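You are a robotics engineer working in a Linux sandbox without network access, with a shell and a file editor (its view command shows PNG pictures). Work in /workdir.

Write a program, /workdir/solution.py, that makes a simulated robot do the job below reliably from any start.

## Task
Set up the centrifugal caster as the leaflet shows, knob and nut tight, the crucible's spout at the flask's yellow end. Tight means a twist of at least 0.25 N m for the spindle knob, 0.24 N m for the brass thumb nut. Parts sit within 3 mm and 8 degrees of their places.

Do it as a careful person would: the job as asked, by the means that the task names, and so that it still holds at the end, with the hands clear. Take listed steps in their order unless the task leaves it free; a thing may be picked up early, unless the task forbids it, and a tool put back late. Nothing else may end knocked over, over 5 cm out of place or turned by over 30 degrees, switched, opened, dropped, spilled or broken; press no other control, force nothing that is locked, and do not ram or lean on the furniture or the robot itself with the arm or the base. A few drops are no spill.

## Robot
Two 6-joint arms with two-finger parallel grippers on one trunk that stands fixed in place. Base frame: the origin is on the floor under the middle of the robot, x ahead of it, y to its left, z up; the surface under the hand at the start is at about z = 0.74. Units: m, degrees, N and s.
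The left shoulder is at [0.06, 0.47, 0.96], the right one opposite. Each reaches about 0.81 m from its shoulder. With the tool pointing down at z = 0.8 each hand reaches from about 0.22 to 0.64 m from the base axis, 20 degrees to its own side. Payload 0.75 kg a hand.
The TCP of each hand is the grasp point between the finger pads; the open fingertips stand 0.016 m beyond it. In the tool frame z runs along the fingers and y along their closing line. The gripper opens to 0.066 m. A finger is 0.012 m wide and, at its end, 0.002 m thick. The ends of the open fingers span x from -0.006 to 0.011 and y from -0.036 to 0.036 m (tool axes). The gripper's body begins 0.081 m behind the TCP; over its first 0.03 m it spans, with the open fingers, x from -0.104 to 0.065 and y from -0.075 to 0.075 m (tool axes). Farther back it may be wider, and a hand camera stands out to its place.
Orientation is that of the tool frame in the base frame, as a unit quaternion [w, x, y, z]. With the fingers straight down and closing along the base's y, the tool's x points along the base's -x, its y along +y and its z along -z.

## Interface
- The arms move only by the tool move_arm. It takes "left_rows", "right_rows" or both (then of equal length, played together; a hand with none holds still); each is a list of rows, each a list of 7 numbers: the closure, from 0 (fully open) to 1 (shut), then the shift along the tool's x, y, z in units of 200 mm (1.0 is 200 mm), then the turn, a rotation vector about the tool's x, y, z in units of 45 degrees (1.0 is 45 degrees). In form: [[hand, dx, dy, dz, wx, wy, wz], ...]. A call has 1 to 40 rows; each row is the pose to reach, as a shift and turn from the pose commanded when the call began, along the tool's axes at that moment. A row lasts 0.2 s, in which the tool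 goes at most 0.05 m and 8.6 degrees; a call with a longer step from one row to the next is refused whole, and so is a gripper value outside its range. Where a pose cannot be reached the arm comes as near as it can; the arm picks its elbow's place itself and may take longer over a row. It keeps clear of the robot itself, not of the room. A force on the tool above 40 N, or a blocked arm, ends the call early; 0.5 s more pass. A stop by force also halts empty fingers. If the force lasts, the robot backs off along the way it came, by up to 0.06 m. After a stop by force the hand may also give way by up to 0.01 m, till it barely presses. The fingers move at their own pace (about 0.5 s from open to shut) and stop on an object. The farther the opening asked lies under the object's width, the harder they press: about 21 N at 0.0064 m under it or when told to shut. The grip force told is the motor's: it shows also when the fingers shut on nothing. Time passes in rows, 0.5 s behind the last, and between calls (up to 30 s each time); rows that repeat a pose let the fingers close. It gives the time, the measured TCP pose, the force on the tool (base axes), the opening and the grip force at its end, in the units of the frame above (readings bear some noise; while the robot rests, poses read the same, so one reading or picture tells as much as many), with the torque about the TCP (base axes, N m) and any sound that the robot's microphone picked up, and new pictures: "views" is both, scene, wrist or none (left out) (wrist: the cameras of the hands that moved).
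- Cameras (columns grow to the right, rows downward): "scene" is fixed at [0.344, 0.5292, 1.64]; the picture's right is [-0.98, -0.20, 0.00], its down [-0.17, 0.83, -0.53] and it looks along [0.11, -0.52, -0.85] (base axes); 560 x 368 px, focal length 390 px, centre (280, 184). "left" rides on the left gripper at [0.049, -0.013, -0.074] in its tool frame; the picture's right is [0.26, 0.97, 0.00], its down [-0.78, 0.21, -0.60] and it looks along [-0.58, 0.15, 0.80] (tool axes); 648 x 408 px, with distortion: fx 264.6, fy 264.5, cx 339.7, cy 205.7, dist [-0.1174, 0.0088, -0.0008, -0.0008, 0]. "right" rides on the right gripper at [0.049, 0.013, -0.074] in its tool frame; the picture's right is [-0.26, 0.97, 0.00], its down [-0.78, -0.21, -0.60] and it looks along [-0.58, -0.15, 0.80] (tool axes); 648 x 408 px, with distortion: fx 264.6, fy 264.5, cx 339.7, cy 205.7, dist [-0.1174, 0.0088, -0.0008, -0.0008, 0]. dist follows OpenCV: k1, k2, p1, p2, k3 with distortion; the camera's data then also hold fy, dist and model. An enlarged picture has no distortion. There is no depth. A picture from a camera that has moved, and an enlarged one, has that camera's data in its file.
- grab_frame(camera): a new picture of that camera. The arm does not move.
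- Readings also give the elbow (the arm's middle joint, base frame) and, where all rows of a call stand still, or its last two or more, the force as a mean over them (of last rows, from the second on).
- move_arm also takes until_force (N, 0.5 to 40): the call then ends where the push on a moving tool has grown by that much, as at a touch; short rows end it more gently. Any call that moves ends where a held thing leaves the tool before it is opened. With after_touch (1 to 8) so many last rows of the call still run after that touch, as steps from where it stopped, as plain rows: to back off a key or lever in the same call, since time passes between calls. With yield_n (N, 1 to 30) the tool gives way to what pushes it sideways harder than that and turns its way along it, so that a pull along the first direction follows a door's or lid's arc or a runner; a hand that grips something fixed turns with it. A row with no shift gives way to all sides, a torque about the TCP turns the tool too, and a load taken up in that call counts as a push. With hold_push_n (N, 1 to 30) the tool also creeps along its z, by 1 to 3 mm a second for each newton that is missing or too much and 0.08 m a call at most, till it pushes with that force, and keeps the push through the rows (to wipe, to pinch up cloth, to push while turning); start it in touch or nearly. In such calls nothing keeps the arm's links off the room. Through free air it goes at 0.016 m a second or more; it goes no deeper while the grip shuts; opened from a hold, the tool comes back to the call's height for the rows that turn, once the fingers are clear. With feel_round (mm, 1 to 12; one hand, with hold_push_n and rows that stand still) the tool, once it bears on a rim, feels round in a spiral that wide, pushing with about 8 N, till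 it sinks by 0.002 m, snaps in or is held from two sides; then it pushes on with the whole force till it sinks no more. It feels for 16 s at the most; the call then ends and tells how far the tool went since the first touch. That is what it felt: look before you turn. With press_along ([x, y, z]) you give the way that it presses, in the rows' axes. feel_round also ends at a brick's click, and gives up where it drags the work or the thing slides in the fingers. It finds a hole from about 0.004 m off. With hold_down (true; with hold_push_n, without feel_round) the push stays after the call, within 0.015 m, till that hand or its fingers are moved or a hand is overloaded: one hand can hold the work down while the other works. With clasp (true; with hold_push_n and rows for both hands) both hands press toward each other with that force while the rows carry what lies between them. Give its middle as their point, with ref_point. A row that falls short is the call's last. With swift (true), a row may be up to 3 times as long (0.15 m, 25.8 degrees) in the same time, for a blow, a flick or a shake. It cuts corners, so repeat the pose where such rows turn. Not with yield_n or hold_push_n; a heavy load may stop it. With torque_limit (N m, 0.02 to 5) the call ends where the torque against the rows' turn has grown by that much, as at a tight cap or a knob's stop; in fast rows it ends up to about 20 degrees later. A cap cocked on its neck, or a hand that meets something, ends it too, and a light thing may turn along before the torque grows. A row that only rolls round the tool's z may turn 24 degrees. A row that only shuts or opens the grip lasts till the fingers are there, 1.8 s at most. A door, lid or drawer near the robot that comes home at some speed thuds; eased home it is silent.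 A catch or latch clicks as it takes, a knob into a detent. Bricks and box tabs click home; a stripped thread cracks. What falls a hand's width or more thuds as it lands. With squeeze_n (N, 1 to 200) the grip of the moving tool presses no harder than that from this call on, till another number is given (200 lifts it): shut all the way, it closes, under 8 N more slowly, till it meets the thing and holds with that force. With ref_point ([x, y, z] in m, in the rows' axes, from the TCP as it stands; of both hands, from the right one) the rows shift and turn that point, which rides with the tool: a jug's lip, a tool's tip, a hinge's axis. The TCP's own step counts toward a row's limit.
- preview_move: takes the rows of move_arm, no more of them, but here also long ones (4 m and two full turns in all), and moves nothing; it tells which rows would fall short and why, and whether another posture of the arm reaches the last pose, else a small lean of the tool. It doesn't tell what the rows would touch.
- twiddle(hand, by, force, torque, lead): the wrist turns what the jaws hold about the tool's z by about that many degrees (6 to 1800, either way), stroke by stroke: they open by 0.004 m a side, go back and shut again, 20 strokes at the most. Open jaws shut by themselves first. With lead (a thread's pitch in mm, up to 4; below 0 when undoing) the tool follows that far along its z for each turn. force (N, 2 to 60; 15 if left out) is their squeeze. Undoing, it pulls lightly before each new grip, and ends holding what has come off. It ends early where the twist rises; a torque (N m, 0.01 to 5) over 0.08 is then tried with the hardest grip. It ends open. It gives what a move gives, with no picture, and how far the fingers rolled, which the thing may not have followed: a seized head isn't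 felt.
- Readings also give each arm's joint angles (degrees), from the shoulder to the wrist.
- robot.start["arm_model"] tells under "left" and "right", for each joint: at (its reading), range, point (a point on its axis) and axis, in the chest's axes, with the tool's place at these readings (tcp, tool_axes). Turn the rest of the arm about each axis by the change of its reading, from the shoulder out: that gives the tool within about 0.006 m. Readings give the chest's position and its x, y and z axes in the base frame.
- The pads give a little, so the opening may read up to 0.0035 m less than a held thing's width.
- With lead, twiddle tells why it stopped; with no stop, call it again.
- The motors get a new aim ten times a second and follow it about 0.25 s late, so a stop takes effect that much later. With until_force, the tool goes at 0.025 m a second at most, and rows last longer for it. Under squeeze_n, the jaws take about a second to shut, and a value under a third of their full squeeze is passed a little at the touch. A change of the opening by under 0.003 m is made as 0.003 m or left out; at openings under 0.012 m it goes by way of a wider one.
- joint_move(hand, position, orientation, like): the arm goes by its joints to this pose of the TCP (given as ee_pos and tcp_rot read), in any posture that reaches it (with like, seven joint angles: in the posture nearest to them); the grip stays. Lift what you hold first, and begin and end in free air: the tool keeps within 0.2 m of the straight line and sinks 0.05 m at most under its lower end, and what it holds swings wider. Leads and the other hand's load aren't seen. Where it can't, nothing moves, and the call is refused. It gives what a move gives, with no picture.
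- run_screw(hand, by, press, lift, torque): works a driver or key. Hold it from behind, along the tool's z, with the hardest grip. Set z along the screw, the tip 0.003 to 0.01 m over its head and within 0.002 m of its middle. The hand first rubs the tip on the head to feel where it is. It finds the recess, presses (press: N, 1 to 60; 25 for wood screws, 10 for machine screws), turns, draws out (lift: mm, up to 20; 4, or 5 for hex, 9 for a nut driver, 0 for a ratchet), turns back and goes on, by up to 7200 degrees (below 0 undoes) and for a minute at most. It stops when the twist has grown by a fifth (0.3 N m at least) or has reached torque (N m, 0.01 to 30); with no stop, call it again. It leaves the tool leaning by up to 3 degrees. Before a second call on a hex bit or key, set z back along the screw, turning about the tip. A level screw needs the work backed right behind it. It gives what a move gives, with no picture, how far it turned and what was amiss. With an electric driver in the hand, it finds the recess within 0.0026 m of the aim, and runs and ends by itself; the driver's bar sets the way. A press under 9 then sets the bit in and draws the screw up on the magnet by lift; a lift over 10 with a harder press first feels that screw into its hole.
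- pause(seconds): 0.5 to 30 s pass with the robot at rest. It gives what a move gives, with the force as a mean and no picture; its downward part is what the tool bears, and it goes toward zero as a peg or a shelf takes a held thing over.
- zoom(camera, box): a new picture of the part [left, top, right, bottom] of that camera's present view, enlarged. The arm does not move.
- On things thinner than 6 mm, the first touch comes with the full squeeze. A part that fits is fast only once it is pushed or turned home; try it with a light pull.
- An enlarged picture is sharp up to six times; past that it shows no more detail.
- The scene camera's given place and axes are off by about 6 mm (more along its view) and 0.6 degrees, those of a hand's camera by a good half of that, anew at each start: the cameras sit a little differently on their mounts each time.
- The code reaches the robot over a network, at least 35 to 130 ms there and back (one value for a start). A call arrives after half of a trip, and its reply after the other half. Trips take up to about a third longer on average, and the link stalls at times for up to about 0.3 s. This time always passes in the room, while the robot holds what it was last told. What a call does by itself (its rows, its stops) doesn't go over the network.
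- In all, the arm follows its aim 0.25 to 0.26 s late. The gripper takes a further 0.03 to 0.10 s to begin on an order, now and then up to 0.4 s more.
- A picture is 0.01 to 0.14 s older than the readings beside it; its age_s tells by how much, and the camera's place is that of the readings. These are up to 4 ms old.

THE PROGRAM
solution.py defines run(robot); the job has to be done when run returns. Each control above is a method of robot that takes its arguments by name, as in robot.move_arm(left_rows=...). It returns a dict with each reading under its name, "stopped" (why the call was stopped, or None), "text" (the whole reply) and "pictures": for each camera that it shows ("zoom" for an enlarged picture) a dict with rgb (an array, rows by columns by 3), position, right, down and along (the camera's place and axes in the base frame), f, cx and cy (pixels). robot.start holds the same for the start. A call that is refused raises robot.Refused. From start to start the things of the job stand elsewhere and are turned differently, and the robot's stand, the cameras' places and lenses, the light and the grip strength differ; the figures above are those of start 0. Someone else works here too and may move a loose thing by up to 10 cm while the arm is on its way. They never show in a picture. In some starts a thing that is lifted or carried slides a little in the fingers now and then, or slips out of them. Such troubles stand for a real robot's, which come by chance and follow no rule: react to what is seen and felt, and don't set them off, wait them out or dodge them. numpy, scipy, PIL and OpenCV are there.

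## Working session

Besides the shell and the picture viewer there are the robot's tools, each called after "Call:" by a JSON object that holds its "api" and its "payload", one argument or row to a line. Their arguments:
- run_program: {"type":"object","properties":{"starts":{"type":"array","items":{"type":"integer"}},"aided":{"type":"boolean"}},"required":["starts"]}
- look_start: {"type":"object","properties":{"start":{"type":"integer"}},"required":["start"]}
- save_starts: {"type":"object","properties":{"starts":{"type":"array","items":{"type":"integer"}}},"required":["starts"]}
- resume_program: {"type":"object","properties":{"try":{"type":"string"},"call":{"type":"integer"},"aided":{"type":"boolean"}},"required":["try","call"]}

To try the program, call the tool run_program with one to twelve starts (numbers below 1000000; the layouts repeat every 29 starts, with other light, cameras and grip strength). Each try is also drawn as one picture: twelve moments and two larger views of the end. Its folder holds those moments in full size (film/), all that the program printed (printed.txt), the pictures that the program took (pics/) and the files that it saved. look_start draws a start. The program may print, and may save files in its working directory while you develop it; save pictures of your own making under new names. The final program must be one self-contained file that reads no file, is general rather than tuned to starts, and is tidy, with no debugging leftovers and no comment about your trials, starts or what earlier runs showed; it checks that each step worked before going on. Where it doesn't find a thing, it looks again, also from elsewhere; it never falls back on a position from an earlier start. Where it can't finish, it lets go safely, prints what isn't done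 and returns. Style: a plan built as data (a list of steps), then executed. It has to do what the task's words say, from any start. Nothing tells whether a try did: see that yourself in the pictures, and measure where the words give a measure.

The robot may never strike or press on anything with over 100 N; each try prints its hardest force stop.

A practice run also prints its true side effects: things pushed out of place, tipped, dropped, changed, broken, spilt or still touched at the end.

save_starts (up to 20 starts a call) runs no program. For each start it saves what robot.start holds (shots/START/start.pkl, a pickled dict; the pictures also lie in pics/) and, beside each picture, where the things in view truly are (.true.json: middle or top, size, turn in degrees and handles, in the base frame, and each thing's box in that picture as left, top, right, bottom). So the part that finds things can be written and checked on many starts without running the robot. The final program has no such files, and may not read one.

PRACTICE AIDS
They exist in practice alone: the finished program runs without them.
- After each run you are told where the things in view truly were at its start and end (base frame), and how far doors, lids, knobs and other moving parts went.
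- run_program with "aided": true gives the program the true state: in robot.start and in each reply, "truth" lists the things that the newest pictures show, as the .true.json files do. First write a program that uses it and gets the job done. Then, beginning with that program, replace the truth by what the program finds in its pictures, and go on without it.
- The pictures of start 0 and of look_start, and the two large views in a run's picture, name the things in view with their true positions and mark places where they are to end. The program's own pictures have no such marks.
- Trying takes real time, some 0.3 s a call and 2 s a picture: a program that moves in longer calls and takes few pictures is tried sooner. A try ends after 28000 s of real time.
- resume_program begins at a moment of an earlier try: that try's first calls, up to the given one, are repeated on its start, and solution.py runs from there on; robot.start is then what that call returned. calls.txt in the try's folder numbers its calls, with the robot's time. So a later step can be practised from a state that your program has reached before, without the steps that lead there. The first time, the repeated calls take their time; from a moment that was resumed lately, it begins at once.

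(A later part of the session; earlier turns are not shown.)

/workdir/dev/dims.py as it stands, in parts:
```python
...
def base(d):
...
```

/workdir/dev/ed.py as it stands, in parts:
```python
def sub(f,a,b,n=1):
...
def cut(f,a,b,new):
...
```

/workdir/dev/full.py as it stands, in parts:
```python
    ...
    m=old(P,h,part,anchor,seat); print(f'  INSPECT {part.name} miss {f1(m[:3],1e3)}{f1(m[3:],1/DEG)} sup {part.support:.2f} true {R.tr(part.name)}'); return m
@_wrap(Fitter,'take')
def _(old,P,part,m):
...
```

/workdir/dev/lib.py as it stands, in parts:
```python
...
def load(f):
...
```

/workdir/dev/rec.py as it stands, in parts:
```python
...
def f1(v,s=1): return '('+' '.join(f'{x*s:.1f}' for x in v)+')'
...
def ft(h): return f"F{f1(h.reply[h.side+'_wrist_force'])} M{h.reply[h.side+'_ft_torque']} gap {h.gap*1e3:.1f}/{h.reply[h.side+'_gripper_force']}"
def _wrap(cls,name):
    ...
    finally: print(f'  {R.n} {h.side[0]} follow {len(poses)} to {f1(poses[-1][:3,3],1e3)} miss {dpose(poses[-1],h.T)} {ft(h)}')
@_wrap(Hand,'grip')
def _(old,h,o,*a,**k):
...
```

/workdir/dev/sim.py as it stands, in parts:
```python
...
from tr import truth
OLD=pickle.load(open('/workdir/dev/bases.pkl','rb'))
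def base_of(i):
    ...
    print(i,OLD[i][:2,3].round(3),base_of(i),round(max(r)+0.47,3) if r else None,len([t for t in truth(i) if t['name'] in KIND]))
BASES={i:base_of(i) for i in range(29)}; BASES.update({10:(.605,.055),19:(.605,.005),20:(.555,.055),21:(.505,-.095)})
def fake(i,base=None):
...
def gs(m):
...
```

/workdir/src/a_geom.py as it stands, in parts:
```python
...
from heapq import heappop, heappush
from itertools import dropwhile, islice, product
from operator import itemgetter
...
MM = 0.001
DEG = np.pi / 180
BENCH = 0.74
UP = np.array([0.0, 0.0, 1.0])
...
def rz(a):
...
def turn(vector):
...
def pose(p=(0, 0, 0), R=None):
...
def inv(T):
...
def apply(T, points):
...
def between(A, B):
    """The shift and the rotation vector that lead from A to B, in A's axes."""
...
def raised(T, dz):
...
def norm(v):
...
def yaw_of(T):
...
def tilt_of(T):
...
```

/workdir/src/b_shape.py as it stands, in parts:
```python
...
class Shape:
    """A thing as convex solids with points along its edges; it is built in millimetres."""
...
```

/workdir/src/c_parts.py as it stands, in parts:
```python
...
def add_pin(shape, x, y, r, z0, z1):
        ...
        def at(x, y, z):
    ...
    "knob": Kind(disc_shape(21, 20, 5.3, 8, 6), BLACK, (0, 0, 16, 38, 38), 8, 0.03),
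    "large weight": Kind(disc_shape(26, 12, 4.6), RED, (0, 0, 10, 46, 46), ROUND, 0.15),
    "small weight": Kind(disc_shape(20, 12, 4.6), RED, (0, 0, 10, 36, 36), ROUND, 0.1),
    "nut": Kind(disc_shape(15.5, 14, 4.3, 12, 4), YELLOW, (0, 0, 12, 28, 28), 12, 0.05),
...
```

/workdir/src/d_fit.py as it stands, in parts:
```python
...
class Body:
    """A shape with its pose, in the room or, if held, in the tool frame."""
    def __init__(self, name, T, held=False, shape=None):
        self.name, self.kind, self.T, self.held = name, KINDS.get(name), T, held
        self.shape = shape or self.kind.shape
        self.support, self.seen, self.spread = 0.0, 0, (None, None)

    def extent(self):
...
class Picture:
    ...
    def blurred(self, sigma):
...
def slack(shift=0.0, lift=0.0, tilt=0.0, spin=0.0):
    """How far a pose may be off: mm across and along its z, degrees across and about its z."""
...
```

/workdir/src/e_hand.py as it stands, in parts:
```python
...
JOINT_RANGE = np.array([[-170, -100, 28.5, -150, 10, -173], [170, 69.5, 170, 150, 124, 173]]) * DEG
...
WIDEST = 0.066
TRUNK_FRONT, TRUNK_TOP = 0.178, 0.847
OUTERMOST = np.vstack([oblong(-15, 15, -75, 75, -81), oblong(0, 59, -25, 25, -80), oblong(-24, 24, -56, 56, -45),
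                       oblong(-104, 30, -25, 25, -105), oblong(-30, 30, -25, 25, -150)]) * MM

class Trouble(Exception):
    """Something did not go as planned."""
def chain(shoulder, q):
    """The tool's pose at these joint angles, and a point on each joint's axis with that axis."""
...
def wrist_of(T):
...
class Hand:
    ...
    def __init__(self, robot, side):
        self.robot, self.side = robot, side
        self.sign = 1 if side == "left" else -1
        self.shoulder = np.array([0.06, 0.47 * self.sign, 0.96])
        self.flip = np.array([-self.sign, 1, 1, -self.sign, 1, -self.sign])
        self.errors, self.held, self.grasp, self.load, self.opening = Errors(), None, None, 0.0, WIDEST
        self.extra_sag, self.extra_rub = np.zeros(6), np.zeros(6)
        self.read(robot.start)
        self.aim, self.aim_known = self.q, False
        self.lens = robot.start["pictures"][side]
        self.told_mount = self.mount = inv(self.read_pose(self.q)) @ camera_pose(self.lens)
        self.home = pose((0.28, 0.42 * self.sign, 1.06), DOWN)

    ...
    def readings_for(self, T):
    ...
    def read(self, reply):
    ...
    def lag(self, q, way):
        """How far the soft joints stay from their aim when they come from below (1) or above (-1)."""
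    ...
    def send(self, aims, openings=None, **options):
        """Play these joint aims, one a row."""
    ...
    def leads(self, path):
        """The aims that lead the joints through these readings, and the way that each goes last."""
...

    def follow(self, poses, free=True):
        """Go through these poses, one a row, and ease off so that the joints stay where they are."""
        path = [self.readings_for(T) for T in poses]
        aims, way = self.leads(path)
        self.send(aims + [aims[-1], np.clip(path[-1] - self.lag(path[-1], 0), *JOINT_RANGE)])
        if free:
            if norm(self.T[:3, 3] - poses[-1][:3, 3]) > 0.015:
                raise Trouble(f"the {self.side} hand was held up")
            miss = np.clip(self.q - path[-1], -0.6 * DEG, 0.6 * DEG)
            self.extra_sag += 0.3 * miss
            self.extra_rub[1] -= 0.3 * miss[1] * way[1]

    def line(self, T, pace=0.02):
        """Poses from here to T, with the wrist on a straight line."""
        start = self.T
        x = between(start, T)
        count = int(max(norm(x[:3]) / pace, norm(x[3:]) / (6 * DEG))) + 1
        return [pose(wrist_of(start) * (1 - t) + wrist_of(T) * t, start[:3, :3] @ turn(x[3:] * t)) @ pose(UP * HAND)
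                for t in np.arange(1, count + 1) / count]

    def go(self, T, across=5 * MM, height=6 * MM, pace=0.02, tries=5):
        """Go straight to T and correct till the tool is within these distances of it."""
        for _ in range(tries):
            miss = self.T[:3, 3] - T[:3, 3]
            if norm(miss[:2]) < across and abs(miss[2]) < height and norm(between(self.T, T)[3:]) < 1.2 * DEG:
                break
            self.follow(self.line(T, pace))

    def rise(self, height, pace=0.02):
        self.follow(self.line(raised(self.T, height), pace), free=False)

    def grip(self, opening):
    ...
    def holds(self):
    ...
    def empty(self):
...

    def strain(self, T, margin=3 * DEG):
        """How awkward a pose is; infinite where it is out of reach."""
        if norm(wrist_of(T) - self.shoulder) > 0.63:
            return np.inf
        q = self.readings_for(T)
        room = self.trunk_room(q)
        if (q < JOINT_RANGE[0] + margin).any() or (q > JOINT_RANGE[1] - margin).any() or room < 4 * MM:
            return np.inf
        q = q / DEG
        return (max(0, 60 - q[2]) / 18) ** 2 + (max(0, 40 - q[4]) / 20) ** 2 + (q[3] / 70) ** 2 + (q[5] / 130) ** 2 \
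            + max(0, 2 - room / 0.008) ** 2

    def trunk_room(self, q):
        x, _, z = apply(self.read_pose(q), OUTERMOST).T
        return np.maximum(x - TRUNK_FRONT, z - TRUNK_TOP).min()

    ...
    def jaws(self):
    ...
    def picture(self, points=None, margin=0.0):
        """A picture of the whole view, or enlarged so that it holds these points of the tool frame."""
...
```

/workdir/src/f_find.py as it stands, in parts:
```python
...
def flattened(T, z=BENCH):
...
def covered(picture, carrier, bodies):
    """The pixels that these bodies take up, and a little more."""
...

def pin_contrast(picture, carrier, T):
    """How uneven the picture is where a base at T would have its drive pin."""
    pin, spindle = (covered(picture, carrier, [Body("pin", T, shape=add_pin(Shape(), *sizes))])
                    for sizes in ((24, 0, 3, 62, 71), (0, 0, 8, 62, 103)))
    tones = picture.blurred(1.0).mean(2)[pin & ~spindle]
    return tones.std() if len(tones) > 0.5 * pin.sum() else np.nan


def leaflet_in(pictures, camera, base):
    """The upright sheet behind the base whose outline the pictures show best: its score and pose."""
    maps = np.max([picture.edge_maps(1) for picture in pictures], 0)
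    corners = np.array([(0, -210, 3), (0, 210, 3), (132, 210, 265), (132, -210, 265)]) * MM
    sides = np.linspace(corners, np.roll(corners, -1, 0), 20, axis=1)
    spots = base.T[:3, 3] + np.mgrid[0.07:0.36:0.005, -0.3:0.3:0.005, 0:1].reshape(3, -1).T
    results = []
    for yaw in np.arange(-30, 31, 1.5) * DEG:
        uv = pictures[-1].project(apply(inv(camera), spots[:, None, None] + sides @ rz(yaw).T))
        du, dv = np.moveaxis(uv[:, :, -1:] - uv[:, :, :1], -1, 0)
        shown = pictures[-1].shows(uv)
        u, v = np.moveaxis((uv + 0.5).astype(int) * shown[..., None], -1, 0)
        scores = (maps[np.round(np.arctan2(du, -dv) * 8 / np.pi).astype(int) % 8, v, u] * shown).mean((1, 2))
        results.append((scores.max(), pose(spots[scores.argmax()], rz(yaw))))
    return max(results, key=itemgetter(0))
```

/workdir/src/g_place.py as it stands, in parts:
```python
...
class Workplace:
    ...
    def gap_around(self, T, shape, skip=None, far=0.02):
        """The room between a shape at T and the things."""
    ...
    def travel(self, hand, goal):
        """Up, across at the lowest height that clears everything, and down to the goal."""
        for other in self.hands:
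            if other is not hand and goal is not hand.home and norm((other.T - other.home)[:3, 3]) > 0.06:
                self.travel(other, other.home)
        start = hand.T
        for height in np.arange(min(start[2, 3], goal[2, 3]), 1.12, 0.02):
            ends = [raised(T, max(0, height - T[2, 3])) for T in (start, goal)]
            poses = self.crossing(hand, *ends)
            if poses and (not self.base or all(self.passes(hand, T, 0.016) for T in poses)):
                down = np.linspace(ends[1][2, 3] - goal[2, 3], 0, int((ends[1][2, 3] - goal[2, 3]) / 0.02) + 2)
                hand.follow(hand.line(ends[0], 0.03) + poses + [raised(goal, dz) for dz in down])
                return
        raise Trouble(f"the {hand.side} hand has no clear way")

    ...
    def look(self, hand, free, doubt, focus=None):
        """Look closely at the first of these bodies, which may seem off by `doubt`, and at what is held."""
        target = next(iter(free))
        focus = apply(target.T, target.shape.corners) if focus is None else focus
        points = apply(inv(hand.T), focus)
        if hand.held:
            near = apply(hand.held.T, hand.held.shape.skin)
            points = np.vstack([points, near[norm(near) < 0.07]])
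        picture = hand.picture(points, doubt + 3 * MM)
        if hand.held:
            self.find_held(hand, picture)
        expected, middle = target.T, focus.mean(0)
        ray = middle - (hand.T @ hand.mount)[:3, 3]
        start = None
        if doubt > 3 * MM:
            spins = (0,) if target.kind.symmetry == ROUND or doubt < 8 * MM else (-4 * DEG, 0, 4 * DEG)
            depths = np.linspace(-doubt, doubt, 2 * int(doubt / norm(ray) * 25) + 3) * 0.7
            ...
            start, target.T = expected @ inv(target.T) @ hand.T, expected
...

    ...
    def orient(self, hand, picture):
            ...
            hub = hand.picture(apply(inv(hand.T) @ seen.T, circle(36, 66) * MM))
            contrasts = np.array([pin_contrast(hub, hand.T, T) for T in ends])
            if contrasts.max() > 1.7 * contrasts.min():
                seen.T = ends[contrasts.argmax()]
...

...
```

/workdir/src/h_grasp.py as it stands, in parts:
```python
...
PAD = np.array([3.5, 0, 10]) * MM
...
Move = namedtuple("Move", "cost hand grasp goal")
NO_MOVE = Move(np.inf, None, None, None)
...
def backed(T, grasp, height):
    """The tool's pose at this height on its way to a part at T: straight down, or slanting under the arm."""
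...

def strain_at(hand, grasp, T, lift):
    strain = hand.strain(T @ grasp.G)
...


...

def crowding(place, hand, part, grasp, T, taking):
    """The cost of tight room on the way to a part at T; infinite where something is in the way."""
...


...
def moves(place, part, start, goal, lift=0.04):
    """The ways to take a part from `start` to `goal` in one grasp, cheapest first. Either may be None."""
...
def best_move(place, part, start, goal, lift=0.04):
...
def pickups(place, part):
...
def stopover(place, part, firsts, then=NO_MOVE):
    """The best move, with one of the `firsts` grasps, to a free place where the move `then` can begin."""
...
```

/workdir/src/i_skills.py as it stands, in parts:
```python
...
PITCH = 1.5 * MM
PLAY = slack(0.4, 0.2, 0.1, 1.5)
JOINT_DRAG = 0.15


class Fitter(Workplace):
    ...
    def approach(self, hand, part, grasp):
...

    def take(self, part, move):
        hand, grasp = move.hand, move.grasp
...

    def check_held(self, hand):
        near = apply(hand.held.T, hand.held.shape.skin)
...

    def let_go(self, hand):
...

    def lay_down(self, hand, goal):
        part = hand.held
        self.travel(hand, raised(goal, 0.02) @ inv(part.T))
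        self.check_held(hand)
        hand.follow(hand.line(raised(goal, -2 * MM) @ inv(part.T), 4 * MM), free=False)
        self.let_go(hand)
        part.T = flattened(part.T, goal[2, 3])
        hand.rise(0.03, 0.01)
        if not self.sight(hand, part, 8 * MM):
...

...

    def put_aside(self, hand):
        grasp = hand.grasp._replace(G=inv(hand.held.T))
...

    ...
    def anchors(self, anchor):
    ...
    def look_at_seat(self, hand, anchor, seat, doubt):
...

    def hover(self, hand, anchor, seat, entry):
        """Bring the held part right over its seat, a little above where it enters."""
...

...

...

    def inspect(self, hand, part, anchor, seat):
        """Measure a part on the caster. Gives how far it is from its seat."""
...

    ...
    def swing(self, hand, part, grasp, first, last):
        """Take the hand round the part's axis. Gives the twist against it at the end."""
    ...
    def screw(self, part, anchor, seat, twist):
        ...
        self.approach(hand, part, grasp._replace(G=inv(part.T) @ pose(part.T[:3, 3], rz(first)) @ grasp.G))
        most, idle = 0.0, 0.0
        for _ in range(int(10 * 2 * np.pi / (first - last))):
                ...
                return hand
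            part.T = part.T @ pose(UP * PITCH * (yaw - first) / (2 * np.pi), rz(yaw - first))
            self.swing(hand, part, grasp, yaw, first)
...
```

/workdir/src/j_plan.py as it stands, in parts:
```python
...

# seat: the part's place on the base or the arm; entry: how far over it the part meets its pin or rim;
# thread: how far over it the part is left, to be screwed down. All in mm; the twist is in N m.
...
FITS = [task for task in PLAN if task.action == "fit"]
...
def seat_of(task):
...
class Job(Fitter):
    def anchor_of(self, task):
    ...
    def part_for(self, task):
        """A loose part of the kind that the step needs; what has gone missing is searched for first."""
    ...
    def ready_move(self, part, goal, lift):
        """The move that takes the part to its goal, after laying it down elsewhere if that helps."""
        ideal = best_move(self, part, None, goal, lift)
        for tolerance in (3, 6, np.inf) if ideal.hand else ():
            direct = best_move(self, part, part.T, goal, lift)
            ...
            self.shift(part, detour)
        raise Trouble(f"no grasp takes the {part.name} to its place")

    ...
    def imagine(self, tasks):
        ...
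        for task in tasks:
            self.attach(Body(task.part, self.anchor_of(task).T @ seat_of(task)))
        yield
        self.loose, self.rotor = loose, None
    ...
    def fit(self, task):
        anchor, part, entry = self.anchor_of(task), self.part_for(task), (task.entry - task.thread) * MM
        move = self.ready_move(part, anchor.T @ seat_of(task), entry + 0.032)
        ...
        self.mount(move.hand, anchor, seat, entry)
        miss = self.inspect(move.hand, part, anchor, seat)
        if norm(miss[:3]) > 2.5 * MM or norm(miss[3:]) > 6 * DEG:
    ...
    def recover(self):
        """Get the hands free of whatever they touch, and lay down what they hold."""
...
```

```bash
cd /workdir && python3 - <<'EOF'
import sys; sys.path.insert(0,'/workdir/dev')
from ed import *
cut('f_find.py','def pin_contrast','def leaflet_in','''def pin_contrast(picture, hand, T):
    """How uneven the picture is on the hub where a base at T would have its drive pin."""
    pin, hub, spindle = (covered(picture, hand.T, [Body("pin", T, shape=add_pin(Shape(), *sizes))])
                         for sizes in ((24, 0, 3.5, 62, 71), (0, 0, 32, 60.7, 62), (0, 0, 7.5, 62, 102)))
    tones = picture.blurred(1.0).mean(2)[pin & hub & ~spindle & ~covered(picture, hand.T, [hand.jaws()])]
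    return tones.std() + 0.01 if len(tones) > 0.3 * pin.sum() else np.nan


''')
sub('g_place.py','pin_contrast(hub, hand.T, T)','pin_contrast(hub, hand, T)')
sub('g_place.py','contrasts.max() > 1.7 *','contrasts.max() > 2 *')

# ---- shoulder limit, trim, sink
sub('e_hand.py','TRUNK_FRONT, TRUNK_TOP = 0.178, 0.847\n','TRUNK_FRONT, TRUNK_TOP = 0.178, 0.847\nSHOULDER_TORQUE = 11.8\n')
cut('e_hand.py','    def follow(self','    def line(self','''    def lead(self, path, trust=0.0):
        """Go through these readings, one a row, and ease off so that the joints stay where they are.
        In free air, `trust` is the share of the miss that is allowed for from then on."""
        aims, way = self.leads(path)
        self.send(aims + [aims[-1], np.clip(path[-1] - self.lag(path[-1], 0), *JOINT_RANGE)])
        miss = trust * np.clip(self.q - path[-1], -0.6 * DEG, 0.6 * DEG)
        miss[1] *= way[1] > 0 or self.lifts(self.q, self.load)
        self.extra_sag += miss
        self.extra_rub[1] -= miss[1] * way[1]

    def follow(self, poses, free=True):
        self.lead([self.readings_for(T) for T in poses], 0.3 * free)
        if free and norm(self.T[:3, 3] - poses[-1][:3, 3]) > 0.015:
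            raise Trouble(f"the {self.side} hand was held up")

''')
sub('e_hand.py','''    def rise(self''','''    def lever(self, point):
        """How a point of the tool moves in the room with each joint."""
        T, points, axes = chain(self.shoulder, self.q + self.errors.at(self.q, self.load)[:6])
        return np.cross(axes, apply(T, point) - points).T

    def trim(self, point, goal):
        """Turn the wrist till the shoulder alone would bring a point of the tool down on the goal."""
        for _ in range(6):
            lever = self.lever(point)
            change = np.r_[0, 0, 0, np.linalg.solve(lever[:, [1, 3, 4]], goal - apply(self.T, point))[1:], 0]
            if norm(lever @ change) < 0.35 * MM:
                break
            self.lead([self.q + np.clip(change, -1.2 * DEG, 1.2 * DEG)], 0.5)

    def sink(self, point, z):
        """Lower a point of the tool to this height by the shoulder alone, whose lag then moves nothing aside."""
        drop = apply(self.T, point)[2] - z
        change = np.eye(6)[1] * max(drop, 0) / -self.lever(point)[2, 1]
        self.lead(list(np.linspace(self.q, self.q + change, int(abs(drop) / (2.5 * MM)) + 2)[1:]))

    def effort(self, q, load):
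        """The share of its strength that the shoulder needs to lift the arm with a load."""
        T, points, _ = chain(self.shoulder, q)
        out = ([points[2], points[3], T[:3, 3]] - self.shoulder) @ rz(q[0])[:, 0]
        return out @ (9.5, 8.0, 3.5 + 9.81 * load) / self.strength

    def lifts(self, q, load):
        return self.effort(q, load) < 0.96

    def eased(self, T, pivot):
        """T, tilted about a point of the tool as far as it takes to spare the shoulder a lift that is beyond it."""
        def tilted(angle):
            return pose(apply(T, pivot), turn(rz(self.q[0])[:, 1] * angle)) @ pose(-apply(T, pivot)) @ T

        if self.lifts(self.q, self.load):
            return T
        options = [tilted(angle * DEG) for angle in np.arange(0, 4.1, 0.25)]
        return next((A for A in options if self.readings_for(A)[1] > self.q[1] - 0.05 * DEG), options[-1])

    def rise(self''')
sub('e_hand.py','self.extra_sag, self.extra_rub = np.zeros(6), np.zeros(6)','self.extra_sag, self.extra_rub, self.strength = np.zeros(6), np.zeros(6), SHOULDER_TORQUE')
cut('e_hand.py','    def strain(self','    def trunk_room','''    def strain(self, T, load=0.0, lifting=False):
        """How awkward a pose is; infinite where it is out of reach or the load cannot be lifted from it."""
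        if norm(wrist_of(T) - self.shoulder) > 0.63:
            return np.inf
        q = self.readings_for(T)
        if (q < JOINT_RANGE[0] + 3 * DEG).any() or (q > JOINT_RANGE[1] - 3 * DEG).any():
            return np.inf
        room, effort = self.trunk_room(q), self.effort(q, load)
        if room < 4 * MM or lifting and effort > 0.98:
            return np.inf
        q = q / DEG
        return (max(0, 60 - q[2]) / 18) ** 2 + (max(0, 40 - q[4]) / 20) ** 2 + (q[3] / 70) ** 2 + (q[5] / 130) ** 2 \\
            + max(0, 2 - room / 0.008) ** 2 + 15 * max(0, effort - 0.87)

''')
cut('h_grasp.py','def strain_at','def crowding','''def strain_at(hand, grasp, T, lift, load=0.0):
    strain = hand.strain(T @ grasp.G, load, T[2, 3] < BENCH + 0.03)
    return strain if strain == np.inf else max(strain, hand.strain(raised(T @ grasp.G, lift), load))


def stances(hand, part, grasp, T, lift):
    """The poses like T in which the hand reaches the part with this grasp, by their cost."""
    count = min(part.kind.symmetry, 24)
    alike = [T @ pose(R=rz(2 * np.pi * k / count)) for k in range(count)]
    costs = [(strain_at(hand, grasp, A, lift, part.kind.mass), A) for A in alike]
    return sorted((stance for stance in costs if stance[0] < np.inf), key=itemgetter(0))


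''')
sub('c_parts.py','ROUND, 0.15)','ROUND, 0.2)')
sub('c_parts.py','ROUND, 0.1)','ROUND, 0.12)')
sub('dev/sim.py','21:(.505,-.095)}','21:(.505,-.095),24:(.455,-.095),17:(.505,.055)}')
EOF
cat > dev/t24.py <<'EOF'
from sim import *
for i in map(int,sys.argv[1:]):
    P=fake(i); out=[]; t0=time.time(); task=FITS[0]; part=P.part_for(task)
    def ef(m,T): return '%.2f'%m.hand.effort(m.hand.readings_for(T@m.grasp.G),0.55)
    def shift(part,m): out.append(f"<{gs(m)} e{ef(m,part.T)} to {m.goal[:2,3].round(2)} y{yaw_of(m.goal)/DEG:.0f} e{ef(m,m.goal)}>"); part.T=m.goal
    P.shift=shift; P.slide=lambda part,m:(out.append('slide'),shift(part,m))
    goal=P.base.T@seat_of(task)
    try: m=P.ready_move(part,goal,0.07); out.append(f"{gs(m)} e{ef(m,part.T)} e{ef(m,m.goal)}")
    except Trouble as e: out.append(f"**{'no ideal' if not next(moves(P,part,None,goal),None) else 'no pick'}**")
    print(i,np.round(BASES[i],3),*out,f'{time.time()-t0:.0f}s',flush=True)
EOF
export OMP_NUM_THREADS=1; python3 dev/t24.py $(seq 0 14) > dev/o1.txt 2>&1 & OMP_NUM_THREADS=1 python3 dev/t24.py $(seq 15 28) > dev/o2.txt 2>&1; wait; cat dev/o1.txt dev/o2.txt
```

```text
0 [0.555 0.055] l7.8 w40 l40 c4 e0.77 e1.11 1s
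1 [ 0.505 -0.095] r2.7 w40 l8 e0.67 e1.02 1s
2 [0.505 0.005] r5.4 w40 l24 c-4 e0.81 e1.08 1s
3 [0.555 0.005] r8.2 w40 l40 c-4 e0.87 e1.12 0s
4 [0.455 0.005] <l1.3 w40 l16 c-8 e0.95 to [ 0.26 -0.  ] y-75 e0.93> r3.2 w40 l20 e0.85 e1.04 3s
5 [0.455 0.005] r5.8 w40 l24 c8 e0.91 e1.05 1s
6 [0.455 0.055] **no pick** 1s
7 [0.505 0.105] l3.2 w40 l16 e0.80 e1.04 1s
8 [0.505 0.055] l4.7 w40 l24 c4 e0.92 e1.07 1s
9 [0.555 0.005] r8.1 w40 l40 c-4 e0.81 e1.12 0s
10 [0.605 0.055] **no pick** 0s
11 [0.555 0.005] <l9.9 w40 l28 e0.98 to [0.3 0.1] y-90 e0.94> r8.8 w40 l40 c-4 e0.97 e1.12 1s
12 [0.505 0.055] l5.0 w40 l24 c4 e0.77 e1.07 1s
13 [0.505 0.055] l5.0 w40 l24 c4 e0.92 e1.07 1s
14 [ 0.505 -0.045] r3.4 w40 l20 e0.89 e1.04 1s
15 [ 0.505 -0.045] r3.8 w40 l16 c-4 e0.72 e1.04 1s
16 [ 0.455 -0.095] r1.7 w40 l16 e0.70 e0.92 1s
17 [0.505 0.055] <l1.9 w40 l8 e0.95 to [0.28 0.1 ] y90 e0.74> l4.7 w40 l28 c4 e0.86 e1.06 3s
18 [0.455 0.005] r4.1 w40 l20 e0.93 e1.04 1s
19 [0.605 0.005] r14.4 w44 l48 c-4 e0.97 e1.16 0s
20 [0.555 0.055] l8.0 w40 l36 c4 e0.89 e1.12 0s
21 [ 0.505 -0.095] r3.2 w40 l8 e0.87 e1.02 1s
22 [ 0.455 -0.045] <l2.7 w40 l20 c4 e0.98 to [ 0.28 -0.  ] y-75 e0.93> r2.2 w40 l16 e0.88 e0.98 3s
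23 [ 0.555 -0.045] r5.7 w40 l32 c-4 e0.78 e1.08 0s
24 [ 0.455 -0.095] r1.4 w40 l8 e0.71 e0.94 1s
25 [0.505 0.055] l4.7 w40 l28 e0.92 e1.07 1s
26 [0.555 0.055] l7.8 w40 l40 c4 e0.93 e1.11 0s
27 [0.555 0.055] l8.0 w40 l40 c4 e0.98 e1.11 0s
28 [0.505 0.155] l2.3 w40 l12 e0.80 e0.99 1s
```

```bash
cd /workdir && mkdir -p bak && cp -r src bak/src_01 && python3 - <<'EOF'
import sys; sys.path.insert(0,'/workdir/dev')
from ed import *
sub('e_hand.py','SHOULDER_TORQUE = 11.8','SHOULDER_TORQUE = 12.0')
sub('e_hand.py','lifting and effort > 0.98','lifting and effort > 0.965')
sub('e_hand.py','15 * max(0, effort - 0.87)','(25 if lifting else 8) * max(0, effort - 0.88)')
cut('e_hand.py','        for _ in range(tries):\n            miss','    def lever','''        for _ in range(tries):
            goal = self.eased(T)
            miss = self.T[:3, 3] - goal[:3, 3]
            if norm(miss[:2]) < across and abs(miss[2]) < height and norm(between(self.T, goal)[3:]) < 1.2 * DEG:
                break
            self.follow(self.line(goal, pace))

''')
cut('e_hand.py','    def eased','        options = [tilted','''    def eased(self, T):
        """T, tilted about the held part as far as it takes to spare the shoulder a lift that is beyond it."""
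        if not self.held or self.lifts(self.q, self.load):
            return T
        pivot, axis = (T @ self.held.T)[:3, 3], rz(self.q[0])[:, 1]
''')
sub('e_hand.py','[tilted(angle * DEG) for angle in np.arange(0, 4.1, 0.25)]','[pose(pivot, turn(axis * angle * DEG)) @ pose(-pivot) @ T for angle in np.arange(0, 4.1, 0.25)]')
sub('d_fit.py','        self.support, self.seen, self.spread = 0.0, 0, (None, None)\n','        self.support, self.seen, self.spread, self.sliding = 0.0, 0, (None, None), False\n\n    @property\n    def load(self):\n        return self.kind.mass * (0.35 if self.sliding else 1)\n')
sub('h_grasp.py','lift, part.kind.mass)','lift, part.load)')
sub('g_place.py','''                hand.follow(hand.line(ends[0], 0.03) + poses + [raised(goal, dz) for dz in down])
''','''                if hand.held:
                    hand.follow(hand.line(ends[0]))
                hand.follow(hand.line(ends[0], 0.03) + poses + [raised(goal, dz) for dz in down])
''')
open('/workdir/src/h_grasp.py','a').write('''def slide_for(place, part):
    """The move that slides a part over the bench, as far toward a shoulder as there is room."""
    def clear(T):
        x, y, _ = T[:3, 3] - place.base.T[:3, 3]
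        return x > -0.22 and abs(y) < 0.3 and place.gap_around(T, part.shape, part) > least \\
            and strain_at(hand, grasp, T, 0.04) + crowding(place, hand, part, grasp, T, False) < np.inf

    part.sliding = True
    firsts, best = pickups(place, part), NO_MOVE
    part.sliding, least = False, min(8 * MM, place.gap_around(part.T, part.shape, part) - MM)
    for (cost, hand, grasp, _), way, spin in product(firsts[::6], np.arange(24) * np.pi / 12, (0, -2, 2, -4, 4)):
        pivot = (part.T @ grasp.G)[:3, 3]
        path = (pose(pivot + rz(way)[:, 0] * d, rz(spin * d)) @ pose(-pivot) @ part.T for d in np.arange(1, 10) * 0.012)
        for T in takewhile(clear, path) if rz(way)[:, 0] @ (hand.shoulder - pivot) > 0.1 else ():
            gain = norm(pivot - hand.shoulder) - norm((T @ grasp.G)[:3, 3] - hand.shoulder)
            best = min(best, Move(0.2 * cost + 0.1 * abs(spin) - 100 * gain, hand, grasp, T), key=itemgetter(0))
    return best


''')
sub('a_geom.py','islice, product','islice, product, takewhile')
cut('i_skills.py','    def take(self','    def check_held','''    def grab(self, part, move):
        hand, grasp = move.hand, move.grasp
        self.approach(hand, part, grasp)
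        hand.grip(0.0)
        if abs(hand.gap + 1 * MM - grasp.width) > 3.5 * MM:
            raise Trouble(f"the fingers missed the {part.name}")
        middle = apply(inv(hand.T) @ part.T @ grasp.G, PAD)
        part.T, part.held = pose((0, -middle[1], 0)) @ inv(hand.T) @ part.T, True
        hand.held, hand.grasp, hand.load = part, grasp, part.load

    def take(self, part, move):
        hand, grasp, height = move.hand, move.grasp, part.T[2, 3]
        self.grab(part, move)
        away = backed(hand.T @ inv(grasp.G), grasp, 0.04 if grasp.slant else 0.022)
        hand.follow(hand.line(away, 8 * MM), free=False)
        if hand.T[2, 3] < away[2, 3] - 0.013 and hand.effort(hand.q, hand.load) > 0.88:
            hand.strength *= min(hand.effort(hand.q, hand.load), 0.98)
            self.set_down(hand, flattened(hand.T @ part.T, height))
            raise Trouble(f"the {part.name} is too heavy to lift from there")
        self.check_held(hand)

''')
cut('i_skills.py','    def lay_down','        hand.follow(hand.line(raised(goal, -2','''    def lay_down(self, hand, goal):
        self.travel(hand, raised(goal, 0.02) @ inv(hand.held.T))
        self.check_held(hand)
        self.set_down(hand, goal)

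    def set_down(self, hand, goal):
        part = hand.held
''')
sub('i_skills.py','''    def put_aside''','''    def slide(self, part, move):
        """Draw a part nearer while the bench bears most of it."""
        self.grab(part, move)
        move.hand.load *= 0.35
        self.set_down(move.hand, move.goal)

    def put_aside''')
cut('i_skills.py','    def hover(self','    def inspect','''    def hover(self, hand, anchor, seat, height):
        """Bring the held part over its seat, coming from the shoulder's side."""
        short = pose(rz(hand.readings_for(anchor.T @ seat @ inv(hand.held.T))[0])[:, 0] * -0.015 * hand.load)
        self.travel(hand, short @ holding(hand, anchor, seat, height + 0.03))
        self.look_at_seat(hand, anchor, seat, 0.012)
        hand.go(holding(hand, anchor, seat, height + 0.017), 4 * MM, 4 * MM, 8 * MM)
        self.look_at_seat(hand, anchor, seat, 4 * MM)

    def enter(self, hand, anchor, seat, entry):
        """Get the held part onto the pin, or past the rim, that it meets at this height over its seat."""
        part, inside = hand.held, max(entry - 3.5 * MM, 2.5 * MM)
        for aside in FEELERS:
            hand.go(holding(hand, anchor, seat, entry + 6 * MM), 1.5 * MM, 3 * MM, 4 * MM)
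            self.look_at_seat(hand, anchor, seat, 2 * MM)
            hand.go(holding(hand, anchor, seat, entry + 5.5 * MM), 2 * MM, 3.5 * MM, 4 * MM)
            goal = (anchor.T @ seat)[:3, 3] + aside + UP * entry
            hand.trim(part.T[:3, 3], goal)
            for depth in (5, 8):
                if off_seat(hand, anchor, seat)[2] > inside - MM:
                    hand.sink(part.T[:3, 3], goal[2] - min(depth * MM, entry + 3 * MM))
            self.look_at_seat(hand, anchor, seat, 2 * MM)
            miss = off_seat(hand, anchor, seat)
            if miss[2] < inside and norm(miss[:2]) < 2.2 * MM:
                return
        raise Trouble(f"the {part.name} does not go on")

    def lower(self, hand, anchor, seat):
        """Lower the held part along its pins onto its seat, working it loose where it sticks."""
        for radius in (0, 1.5 * MM, 3 * MM):
            if off_seat(hand, anchor, seat)[2] > (3.5 if radius else 1.5) * MM:
                goal = hand.eased(holding(hand, anchor, seat, -2 * MM))
                hand.follow([pose(rz(a)[:, 0] * radius) @ goal for a in np.arange(12) * np.pi / 4] + [goal]
                            if radius else hand.line(goal, 3 * MM), free=False)

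    def mount(self, hand, anchor, seat, entries):
        """Put the held part on its seat and let go."""
        self.hover(hand, anchor, seat, entries[0])
        for entry in entries:
            self.enter(hand, anchor, seat, entry)
        self.lower(hand, anchor, seat)
        self.let_go(hand)
        hand.rise(0.025, 6 * MM)

''')
sub('i_skills.py','JOINT_DRAG = 0.15\n','''FEELERS = [np.zeros(3)] * 2 + [rz(k * 0.8 * np.pi)[:, 0] * 1.3 * MM for k in range(5)]


def holding(hand, anchor, seat, height):
    """The tool's pose that holds its part at this height over a seat."""
    return raised(anchor.T @ seat, height) @ inv(hand.held.T)


def off_seat(hand, anchor, seat):
    return between(anchor.T @ seat, hand.T @ hand.held.T)
''')
cut('i_skills.py','        most, idle = 0.0, 0.0','            part.T = part.T @ pose(UP * PITCH','''        readings, peaks = [], []
        for _ in range(int(10 * 2 * np.pi / (first - last))):
            self.look(hand, {part: slack(0.3, 2, 0.1, 15), **self.anchors(anchor)}, 3 * MM)
            near = between(anchor.T @ seat, part.T)[2] < 2 * MM
            hand.grip(0.0)
            if abs(hand.gap + 1 * MM - grasp.width) > 3.5 * MM:
                raise Trouble(f"the fingers missed the {part.name}")
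            marks, felt = np.linspace(first, last, round((first - last) / (7.5 * DEG)) + 1 if near else 2), [0.0]
            drag = np.percentile(readings, 30) if len(readings) > 4 else JOINT_DRAG
            for here, yaw in zip(marks, marks[1:]):
                felt.append(self.swing(hand, part, grasp, here, yaw) - np.clip(drag, 0.05, 0.25))
                if min(felt[-2:]) > 1.8 * twist:
                    break
            hand.grip(grasp.opening)
            readings += [felt[1] + drag] * (not near)
            peaks += [max(felt)] * (near and sorted(felt)[-2] > 1.1 * twist)
            if near and min(felt[-2:]) > 1.8 * twist or len(peaks) == 2:
                hand.rise(0.025, 6 * MM)
                return
''')
sub('i_skills.py','PLAY = slack(0.4, 0.2, 0.1, 1.5)\n','PLAY = slack(0.4, 0.2, 0.1, 1.5)\nJOINT_DRAG = 0.15\n')
cut('j_plan.py','# seat: the part','FITS =','''# seat: the part's place on the base or the arm; thread: how far over it the part is left, to be screwed down;
# entries: how far over that it meets a pin or a rim. All in mm; the twist is in N m.
Task = namedtuple("Task", "action part on seat entries thread twist", defaults=[None, None, (), 0, 0])
PLAN = [
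    Task("find", "parts"),
    Task("make room for", "arm"),
    Task("fit", "arm", "base", (0, 0, 62), entries=[38, 9]),
    Task("fit", "collar", "base", (0, 0, 74), entries=[26]),
    Task("fit", "knob", "base", (0, 0, 84), entries=[7], thread=9),
    Task("tighten", "knob", "base", (0, 0, 84), twist=0.25),
    Task("fit", "large weight", "arm", (-120, 0, 12), entries=[52.5]),
    Task("fit", "large weight", "arm", (-120, 0, 24), entries=[40.5]),
    Task("fit", "small weight", "arm", (-120, 0, 36), entries=[28.5]),
    Task("fit", "nut", "arm", (-120, 0, 48), entries=[9.5], thread=7),
    Task("tighten", "nut", "arm", (-120, 0, 48), twist=0.24),
    Task("fit", "cradle", "arm", (142, 0, 12), entries=[7]),
    Task("fit", "carriage", "arm", (68, 0, 12), entries=[7]),
    Task("fit", "crucible", "arm", (68, 0, 20), entries=[8]),
    Task("fit", "flask", "arm", (142, 0, 20.7), entries=[40, 0]),
]
''')
cut('j_plan.py','        for tolerance in (3, 6, np.inf)','        raise Trouble(f"no grasp takes','''        for tolerance in (3, 5, 7, np.inf, np.inf) if ideal.hand else ():
            direct = best_move(self, part, part.T, goal, lift)
            if direct.cost < ideal.cost + tolerance:
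                return direct
            firsts = pickups(self, part)
            detour = stopover(self, part, firsts, ideal)
            if direct.hand and not detour.hand:
                return direct
            if not detour.hand:
                detour = stopover(self, part, firsts) if firsts else slide_for(self, part)
            if not detour.hand:
                break
            (self.shift if firsts else self.slide)(part, detour)
''')
cut('j_plan.py','        anchor, part, entry = ','        miss = self.inspect','''        anchor, part, entries = self.anchor_of(task), self.part_for(task), np.array(task.entries) * MM
        move = self.ready_move(part, anchor.T @ seat_of(task), entries[0] + 0.03)
        seat = inv(anchor.T) @ move.goal
        self.take(part, move)
        try:
            self.mount(move.hand, anchor, seat, entries)
        except Trouble:
            if not part.held or move.hand.holds() or norm(off_seat(move.hand, anchor, seat)[:2]) > 0.01:
                raise
            move.hand.empty()
            self.recover()
''')
sub('j_plan.py','.T @ seat_of(task))\n                    self.loose','.T @ seat_of(task))\n                    self.loose')
s=open('/workdir/dev/rec.py').read()
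s=s.replace("@_wrap(Hand,'grip')","""@_wrap(Hand,'trim')
def _(old,h,point,goal):
    def e(): L=h.lever(point); d=goal-apply(h.T,point); return f1(L[:,1]*d[2]/L[2,1]-d,1e3)
    n=R.n; a=e(); old(h,point,goal); print(f'  {R.n} {h.side[0]} trim x{R.n-n} {a}->{e()} h {(apply(h.T,point)-goal)[2]*1e3:.1f} tilt {tilt_of(h.T@h.held.T)/DEG:.1f} effort {h.effort(h.q,h.load):.2f}'); h.g=goal
@_wrap(Hand,'sink')
def _(old,h,point,z):
    old(h,point,z); print(f'  {R.n} {h.side[0]} sink {(z-h.g[2])*1e3:.0f} at {f1(apply(h.T,point)-h.g,1e3)} {ft(h)}')
@_wrap(Hand,'grip')""")
open('/workdir/dev/rec.py','w').write(s)
sub('dev/full.py',"@_wrap(Fitter,'take')","@_wrap(Fitter,'grab')")
sub('dev/t20.py',"    P.shift=shift\n","    P.shift=shift; P.slide=lambda part,m:(out.append('slide'),shift(part,m))\n")
EOF
export OMP_NUM_THREADS=1; python3 dev/t24.py 6 11 22 27 > dev/o1.txt 2>&1 & OMP_NUM_THREADS=1 python3 dev/t24.py 10 19 4 5 > dev/o2.txt 2>&1; wait; cat dev/o1.txt dev/o2.txt
```

```text
6 [0.455 0.055] <l4.8 w44 l48 c4 e0.96 to [0.28 0.15] y-105 e0.89> l1.8 w40 l16 e0.70 e1.02 2s
11 [0.555 0.005] <l10.3 w40 l28 e0.96 to [0.3 0.1] y-90 e0.93> r7.0 w40 l40 c-4 e0.96 e1.10 1s
22 [ 0.455 -0.045] <r3.1 w40 l16 c4 e0.91 to [ 0.28 -0.03] y-75 e0.90> r1.1 w40 l12 e0.84 e0.98 2s
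27 [0.555 0.055] l6.4 w40 l40 c4 e0.96 e1.09 0s
10 [0.605 0.055] slide <r-9.7 w40 l16 e1.05 to [ 0.43 -0.12] y172 e0.87> <r3.9 w40 l24 c-4 e0.87 to [ 0.46 -0.1 ] y-75 e0.92> <r4.2 w40 l12 e0.95 to [ 0.46 -0.1 ] y-75 e0.95> <r4.2 w40 l12 e0.95 to [ 0.46 -0.1 ] y-75 e0.95> <r4.2 w40 l12 e0.95 to [ 0.46 -0.1 ] y-75 e0.95> **no pick** 12s
19 [0.605 0.005] r12.3 w44 l48 c-4 e0.95 e1.14 0s
4 [0.455 0.005] <l0.7 w40 l20 c-8 e0.92 to [0.26 0.02] y-75 e0.86> r1.7 w40 l20 e0.88 e1.02 2s
5 [0.455 0.005] r4.2 w40 l24 c8 e0.90 e1.03 1s
```

```bash
cd /workdir && ls -la . src dev | head -100 && wc -l src/*.py && cat dev/mk.sh
```

```text
.:
total 124
drwxr-xr-x  9 agent agent  4096 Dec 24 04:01 .
drwxr-xr-x 22 root  root   4096 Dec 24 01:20 ..
drwxr-xr-x  3 agent agent  4096 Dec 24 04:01 bak
drwxr-xr-x  2 agent agent  4096 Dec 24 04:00 dev
drwxr-xr-x  2 agent agent  4096 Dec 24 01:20 pics
drwxr-xr-x 38 agent agent  4096 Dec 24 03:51 runs
drwxr-xr-x 42 agent agent  4096 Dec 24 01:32 shots
-rw-r--r--  1 agent agent 87123 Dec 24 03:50 solution.py
drwxr-xr-x  2 agent agent  4096 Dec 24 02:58 src
drwxr-xr-x  3 agent agent  4096 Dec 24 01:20 start0

dev:
total 13792
drwxr-xr-x 2 agent agent    4096 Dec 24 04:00 .
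drwxr-xr-x 9 agent agent    4096 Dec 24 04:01 ..
-rw-r--r-- 1 agent agent 1461228 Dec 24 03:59 a.png
-rw-r--r-- 1 agent agent  663082 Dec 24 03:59 b.png
-rw-r--r-- 1 agent agent    4820 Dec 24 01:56 bases.pkl
-rw-r--r-- 1 agent agent     608 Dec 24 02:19 bases2.pkl
-rw-r--r-- 1 agent agent    2171 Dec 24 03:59 cal.py
-rw-r--r-- 1 agent agent    1352 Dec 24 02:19 cmp.py
-rw-r--r-- 1 agent agent    4405 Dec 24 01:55 core0.py
-rw-r--r-- 1 agent agent    1582 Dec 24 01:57 dims.json
-rw-r--r-- 1 agent agent    7822 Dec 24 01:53 dims.py
-rw-r--r-- 1 agent agent    1968 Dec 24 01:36 e1.py
-rw-r--r-- 1 agent agent    1165 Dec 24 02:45 e10.py
-rw-r--r-- 1 agent agent    1132 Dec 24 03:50 e11.py
-rw-r--r-- 1 agent agent    1922 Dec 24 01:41 e2.py
-rw-r--r-- 1 agent agent   86144 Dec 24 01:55 e3.pkl
-rw-r--r-- 1 agent agent     646 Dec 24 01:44 e3.py
-rw-r--r-- 1 agent agent     629 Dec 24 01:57 e4.py
-rw-r--r-- 1 agent agent    2146 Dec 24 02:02 e5.py
-rw-r--r-- 1 agent agent     571 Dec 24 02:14 e6.py
-rw-r--r-- 1 agent agent    1173 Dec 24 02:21 e7.py
-rw-r--r-- 1 agent agent     782 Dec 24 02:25 e8.py
-rw-r--r-- 1 agent agent    1184 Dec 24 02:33 e9.py
-rw-r--r-- 1 agent agent     476 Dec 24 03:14 ed.py
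-rw-r--r-- 1 agent agent    1474 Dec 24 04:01 full.py
-rw-r--r-- 1 agent agent    6602 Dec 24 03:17 leaf.pkl
-rw-r--r-- 1 agent agent    3810 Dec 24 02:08 lib.py
-rw-r--r-- 1 agent agent 3874585 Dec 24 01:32 m0.png
-rw-r--r-- 1 agent agent 3818032 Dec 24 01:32 m1.png
-rw-r--r-- 1 agent agent 3001723 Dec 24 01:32 m2.png
-rwxr-xr-x 1 agent agent     171 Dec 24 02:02 mk.sh
-rw-r--r-- 1 agent agent     774 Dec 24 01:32 mont.py
-rw-r--r-- 1 agent agent    4258 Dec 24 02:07 mounts12.pkl
-rw-r--r-- 1 agent agent     337 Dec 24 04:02 o1.txt
-rw-r--r-- 1 agent agent     481 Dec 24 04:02 o2.txt
-rw-r--r-- 1 agent agent    4611 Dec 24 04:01 rec.py
-rw-r--r-- 1 agent agent     949 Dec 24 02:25 show.py
-rw-r--r-- 1 agent agent    1464 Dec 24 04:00 sim.py
-rw-r--r-- 1 agent agent     806 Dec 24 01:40 t1.py
-rw-r--r-- 1 agent agent     917 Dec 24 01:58 t10.py
-rw-r--r-- 1 agent agent     764 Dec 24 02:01 t11.py
-rw-r--r-- 1 agent agent     767 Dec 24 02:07 t12.py
-rw-r--r-- 1 agent agent     345 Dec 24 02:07 t13.py
-rw-r--r-- 1 agent agent    1261 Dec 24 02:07 t14.py
-rw-r--r-- 1 agent agent    2182 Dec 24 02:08 t15.py
-rw-r--r-- 1 agent agent    1321 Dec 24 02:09 t16.py
-rw-r--r-- 1 agent agent  466513 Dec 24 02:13 t16_0.pkl
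-rw-r--r-- 1 agent agent  487583 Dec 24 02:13 t16_1.pkl
-rw-r--r-- 1 agent agent     529 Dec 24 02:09 t17.py
-rw-r--r-- 1 agent agent    1786 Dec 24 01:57 t2.py
-rw-r--r-- 1 agent agent    1090 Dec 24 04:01 t20.py
-rw-r--r-- 1 agent agent    1784 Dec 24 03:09 t21.py
-rw-r--r-- 1 agent agent     734 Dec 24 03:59 t22.py
-rw-r--r-- 1 agent agent    1164 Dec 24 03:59 t23.py
-rw-r--r-- 1 agent agent     751 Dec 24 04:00 t24.py
-rw-r--r-- 1 agent agent     345 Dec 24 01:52 t3.py
-rw-r--r-- 1 agent agent     954 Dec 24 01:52 t4.py
-rw-r--r-- 1 agent agent     615 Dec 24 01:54 t5.py
-rw-r--r-- 1 agent agent    2205 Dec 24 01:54 t6.py
-rw-r--r-- 1 agent agent    1516 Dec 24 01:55 t7.py
-rw-r--r-- 1 agent agent    1338 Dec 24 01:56 t8.py
-rw-r--r-- 1 agent agent     938 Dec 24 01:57 t9.py
-rw-r--r-- 1 agent agent     630 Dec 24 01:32 tr.py

src:
total 112
drwxr-xr-x 2 agent agent  4096 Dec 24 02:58 .
drwxr-xr-x 9 agent agent  4096 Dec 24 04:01 ..
-rw-r--r-- 1 agent agent  1893 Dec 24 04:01 a_geom.py
-rw-r--r-- 1 agent agent  5414 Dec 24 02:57 b_shape.py
-rw-r--r-- 1 agent agent  5664 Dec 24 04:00 c_parts.py
-rw-r--r-- 1 agent agent  9682 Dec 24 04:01 d_fit.py
-rw-r--r-- 1 agent agent 16225 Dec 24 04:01 e_hand.py
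-rw-r--r-- 1 agent agent  6307 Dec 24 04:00 f_find.py
-rw-r--r-- 1 agent agent 15063 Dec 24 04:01 g_place.py
-rw-r--r-- 1 agent agent  9870 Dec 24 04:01 h_grasp.py
-rw-r--r-- 1 agent agent 10664 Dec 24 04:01 i_skills.py
-rw-r--r-- 1 agent agent  7739 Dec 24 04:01 j_plan.py
   94 src/a_geom.py
  113 src/b_shape.py
  122 src/c_parts.py
  175 src/d_fit.py
  328 src/e_hand.py
  116 src/f_find.py
  272 src/g_place.py
  186 src/h_grasp.py
  215 src/i_skills.py
  177 src/j_plan.py
 1798 total
#!/bin/bash
cd /workdir
if [ -z "$1" ]; then cat src/*.py > solution.py; else cat src/*.py dev/rec.py "$@" > solution.py; fi
python3 -c "exec(open('solution.py').read())"
```

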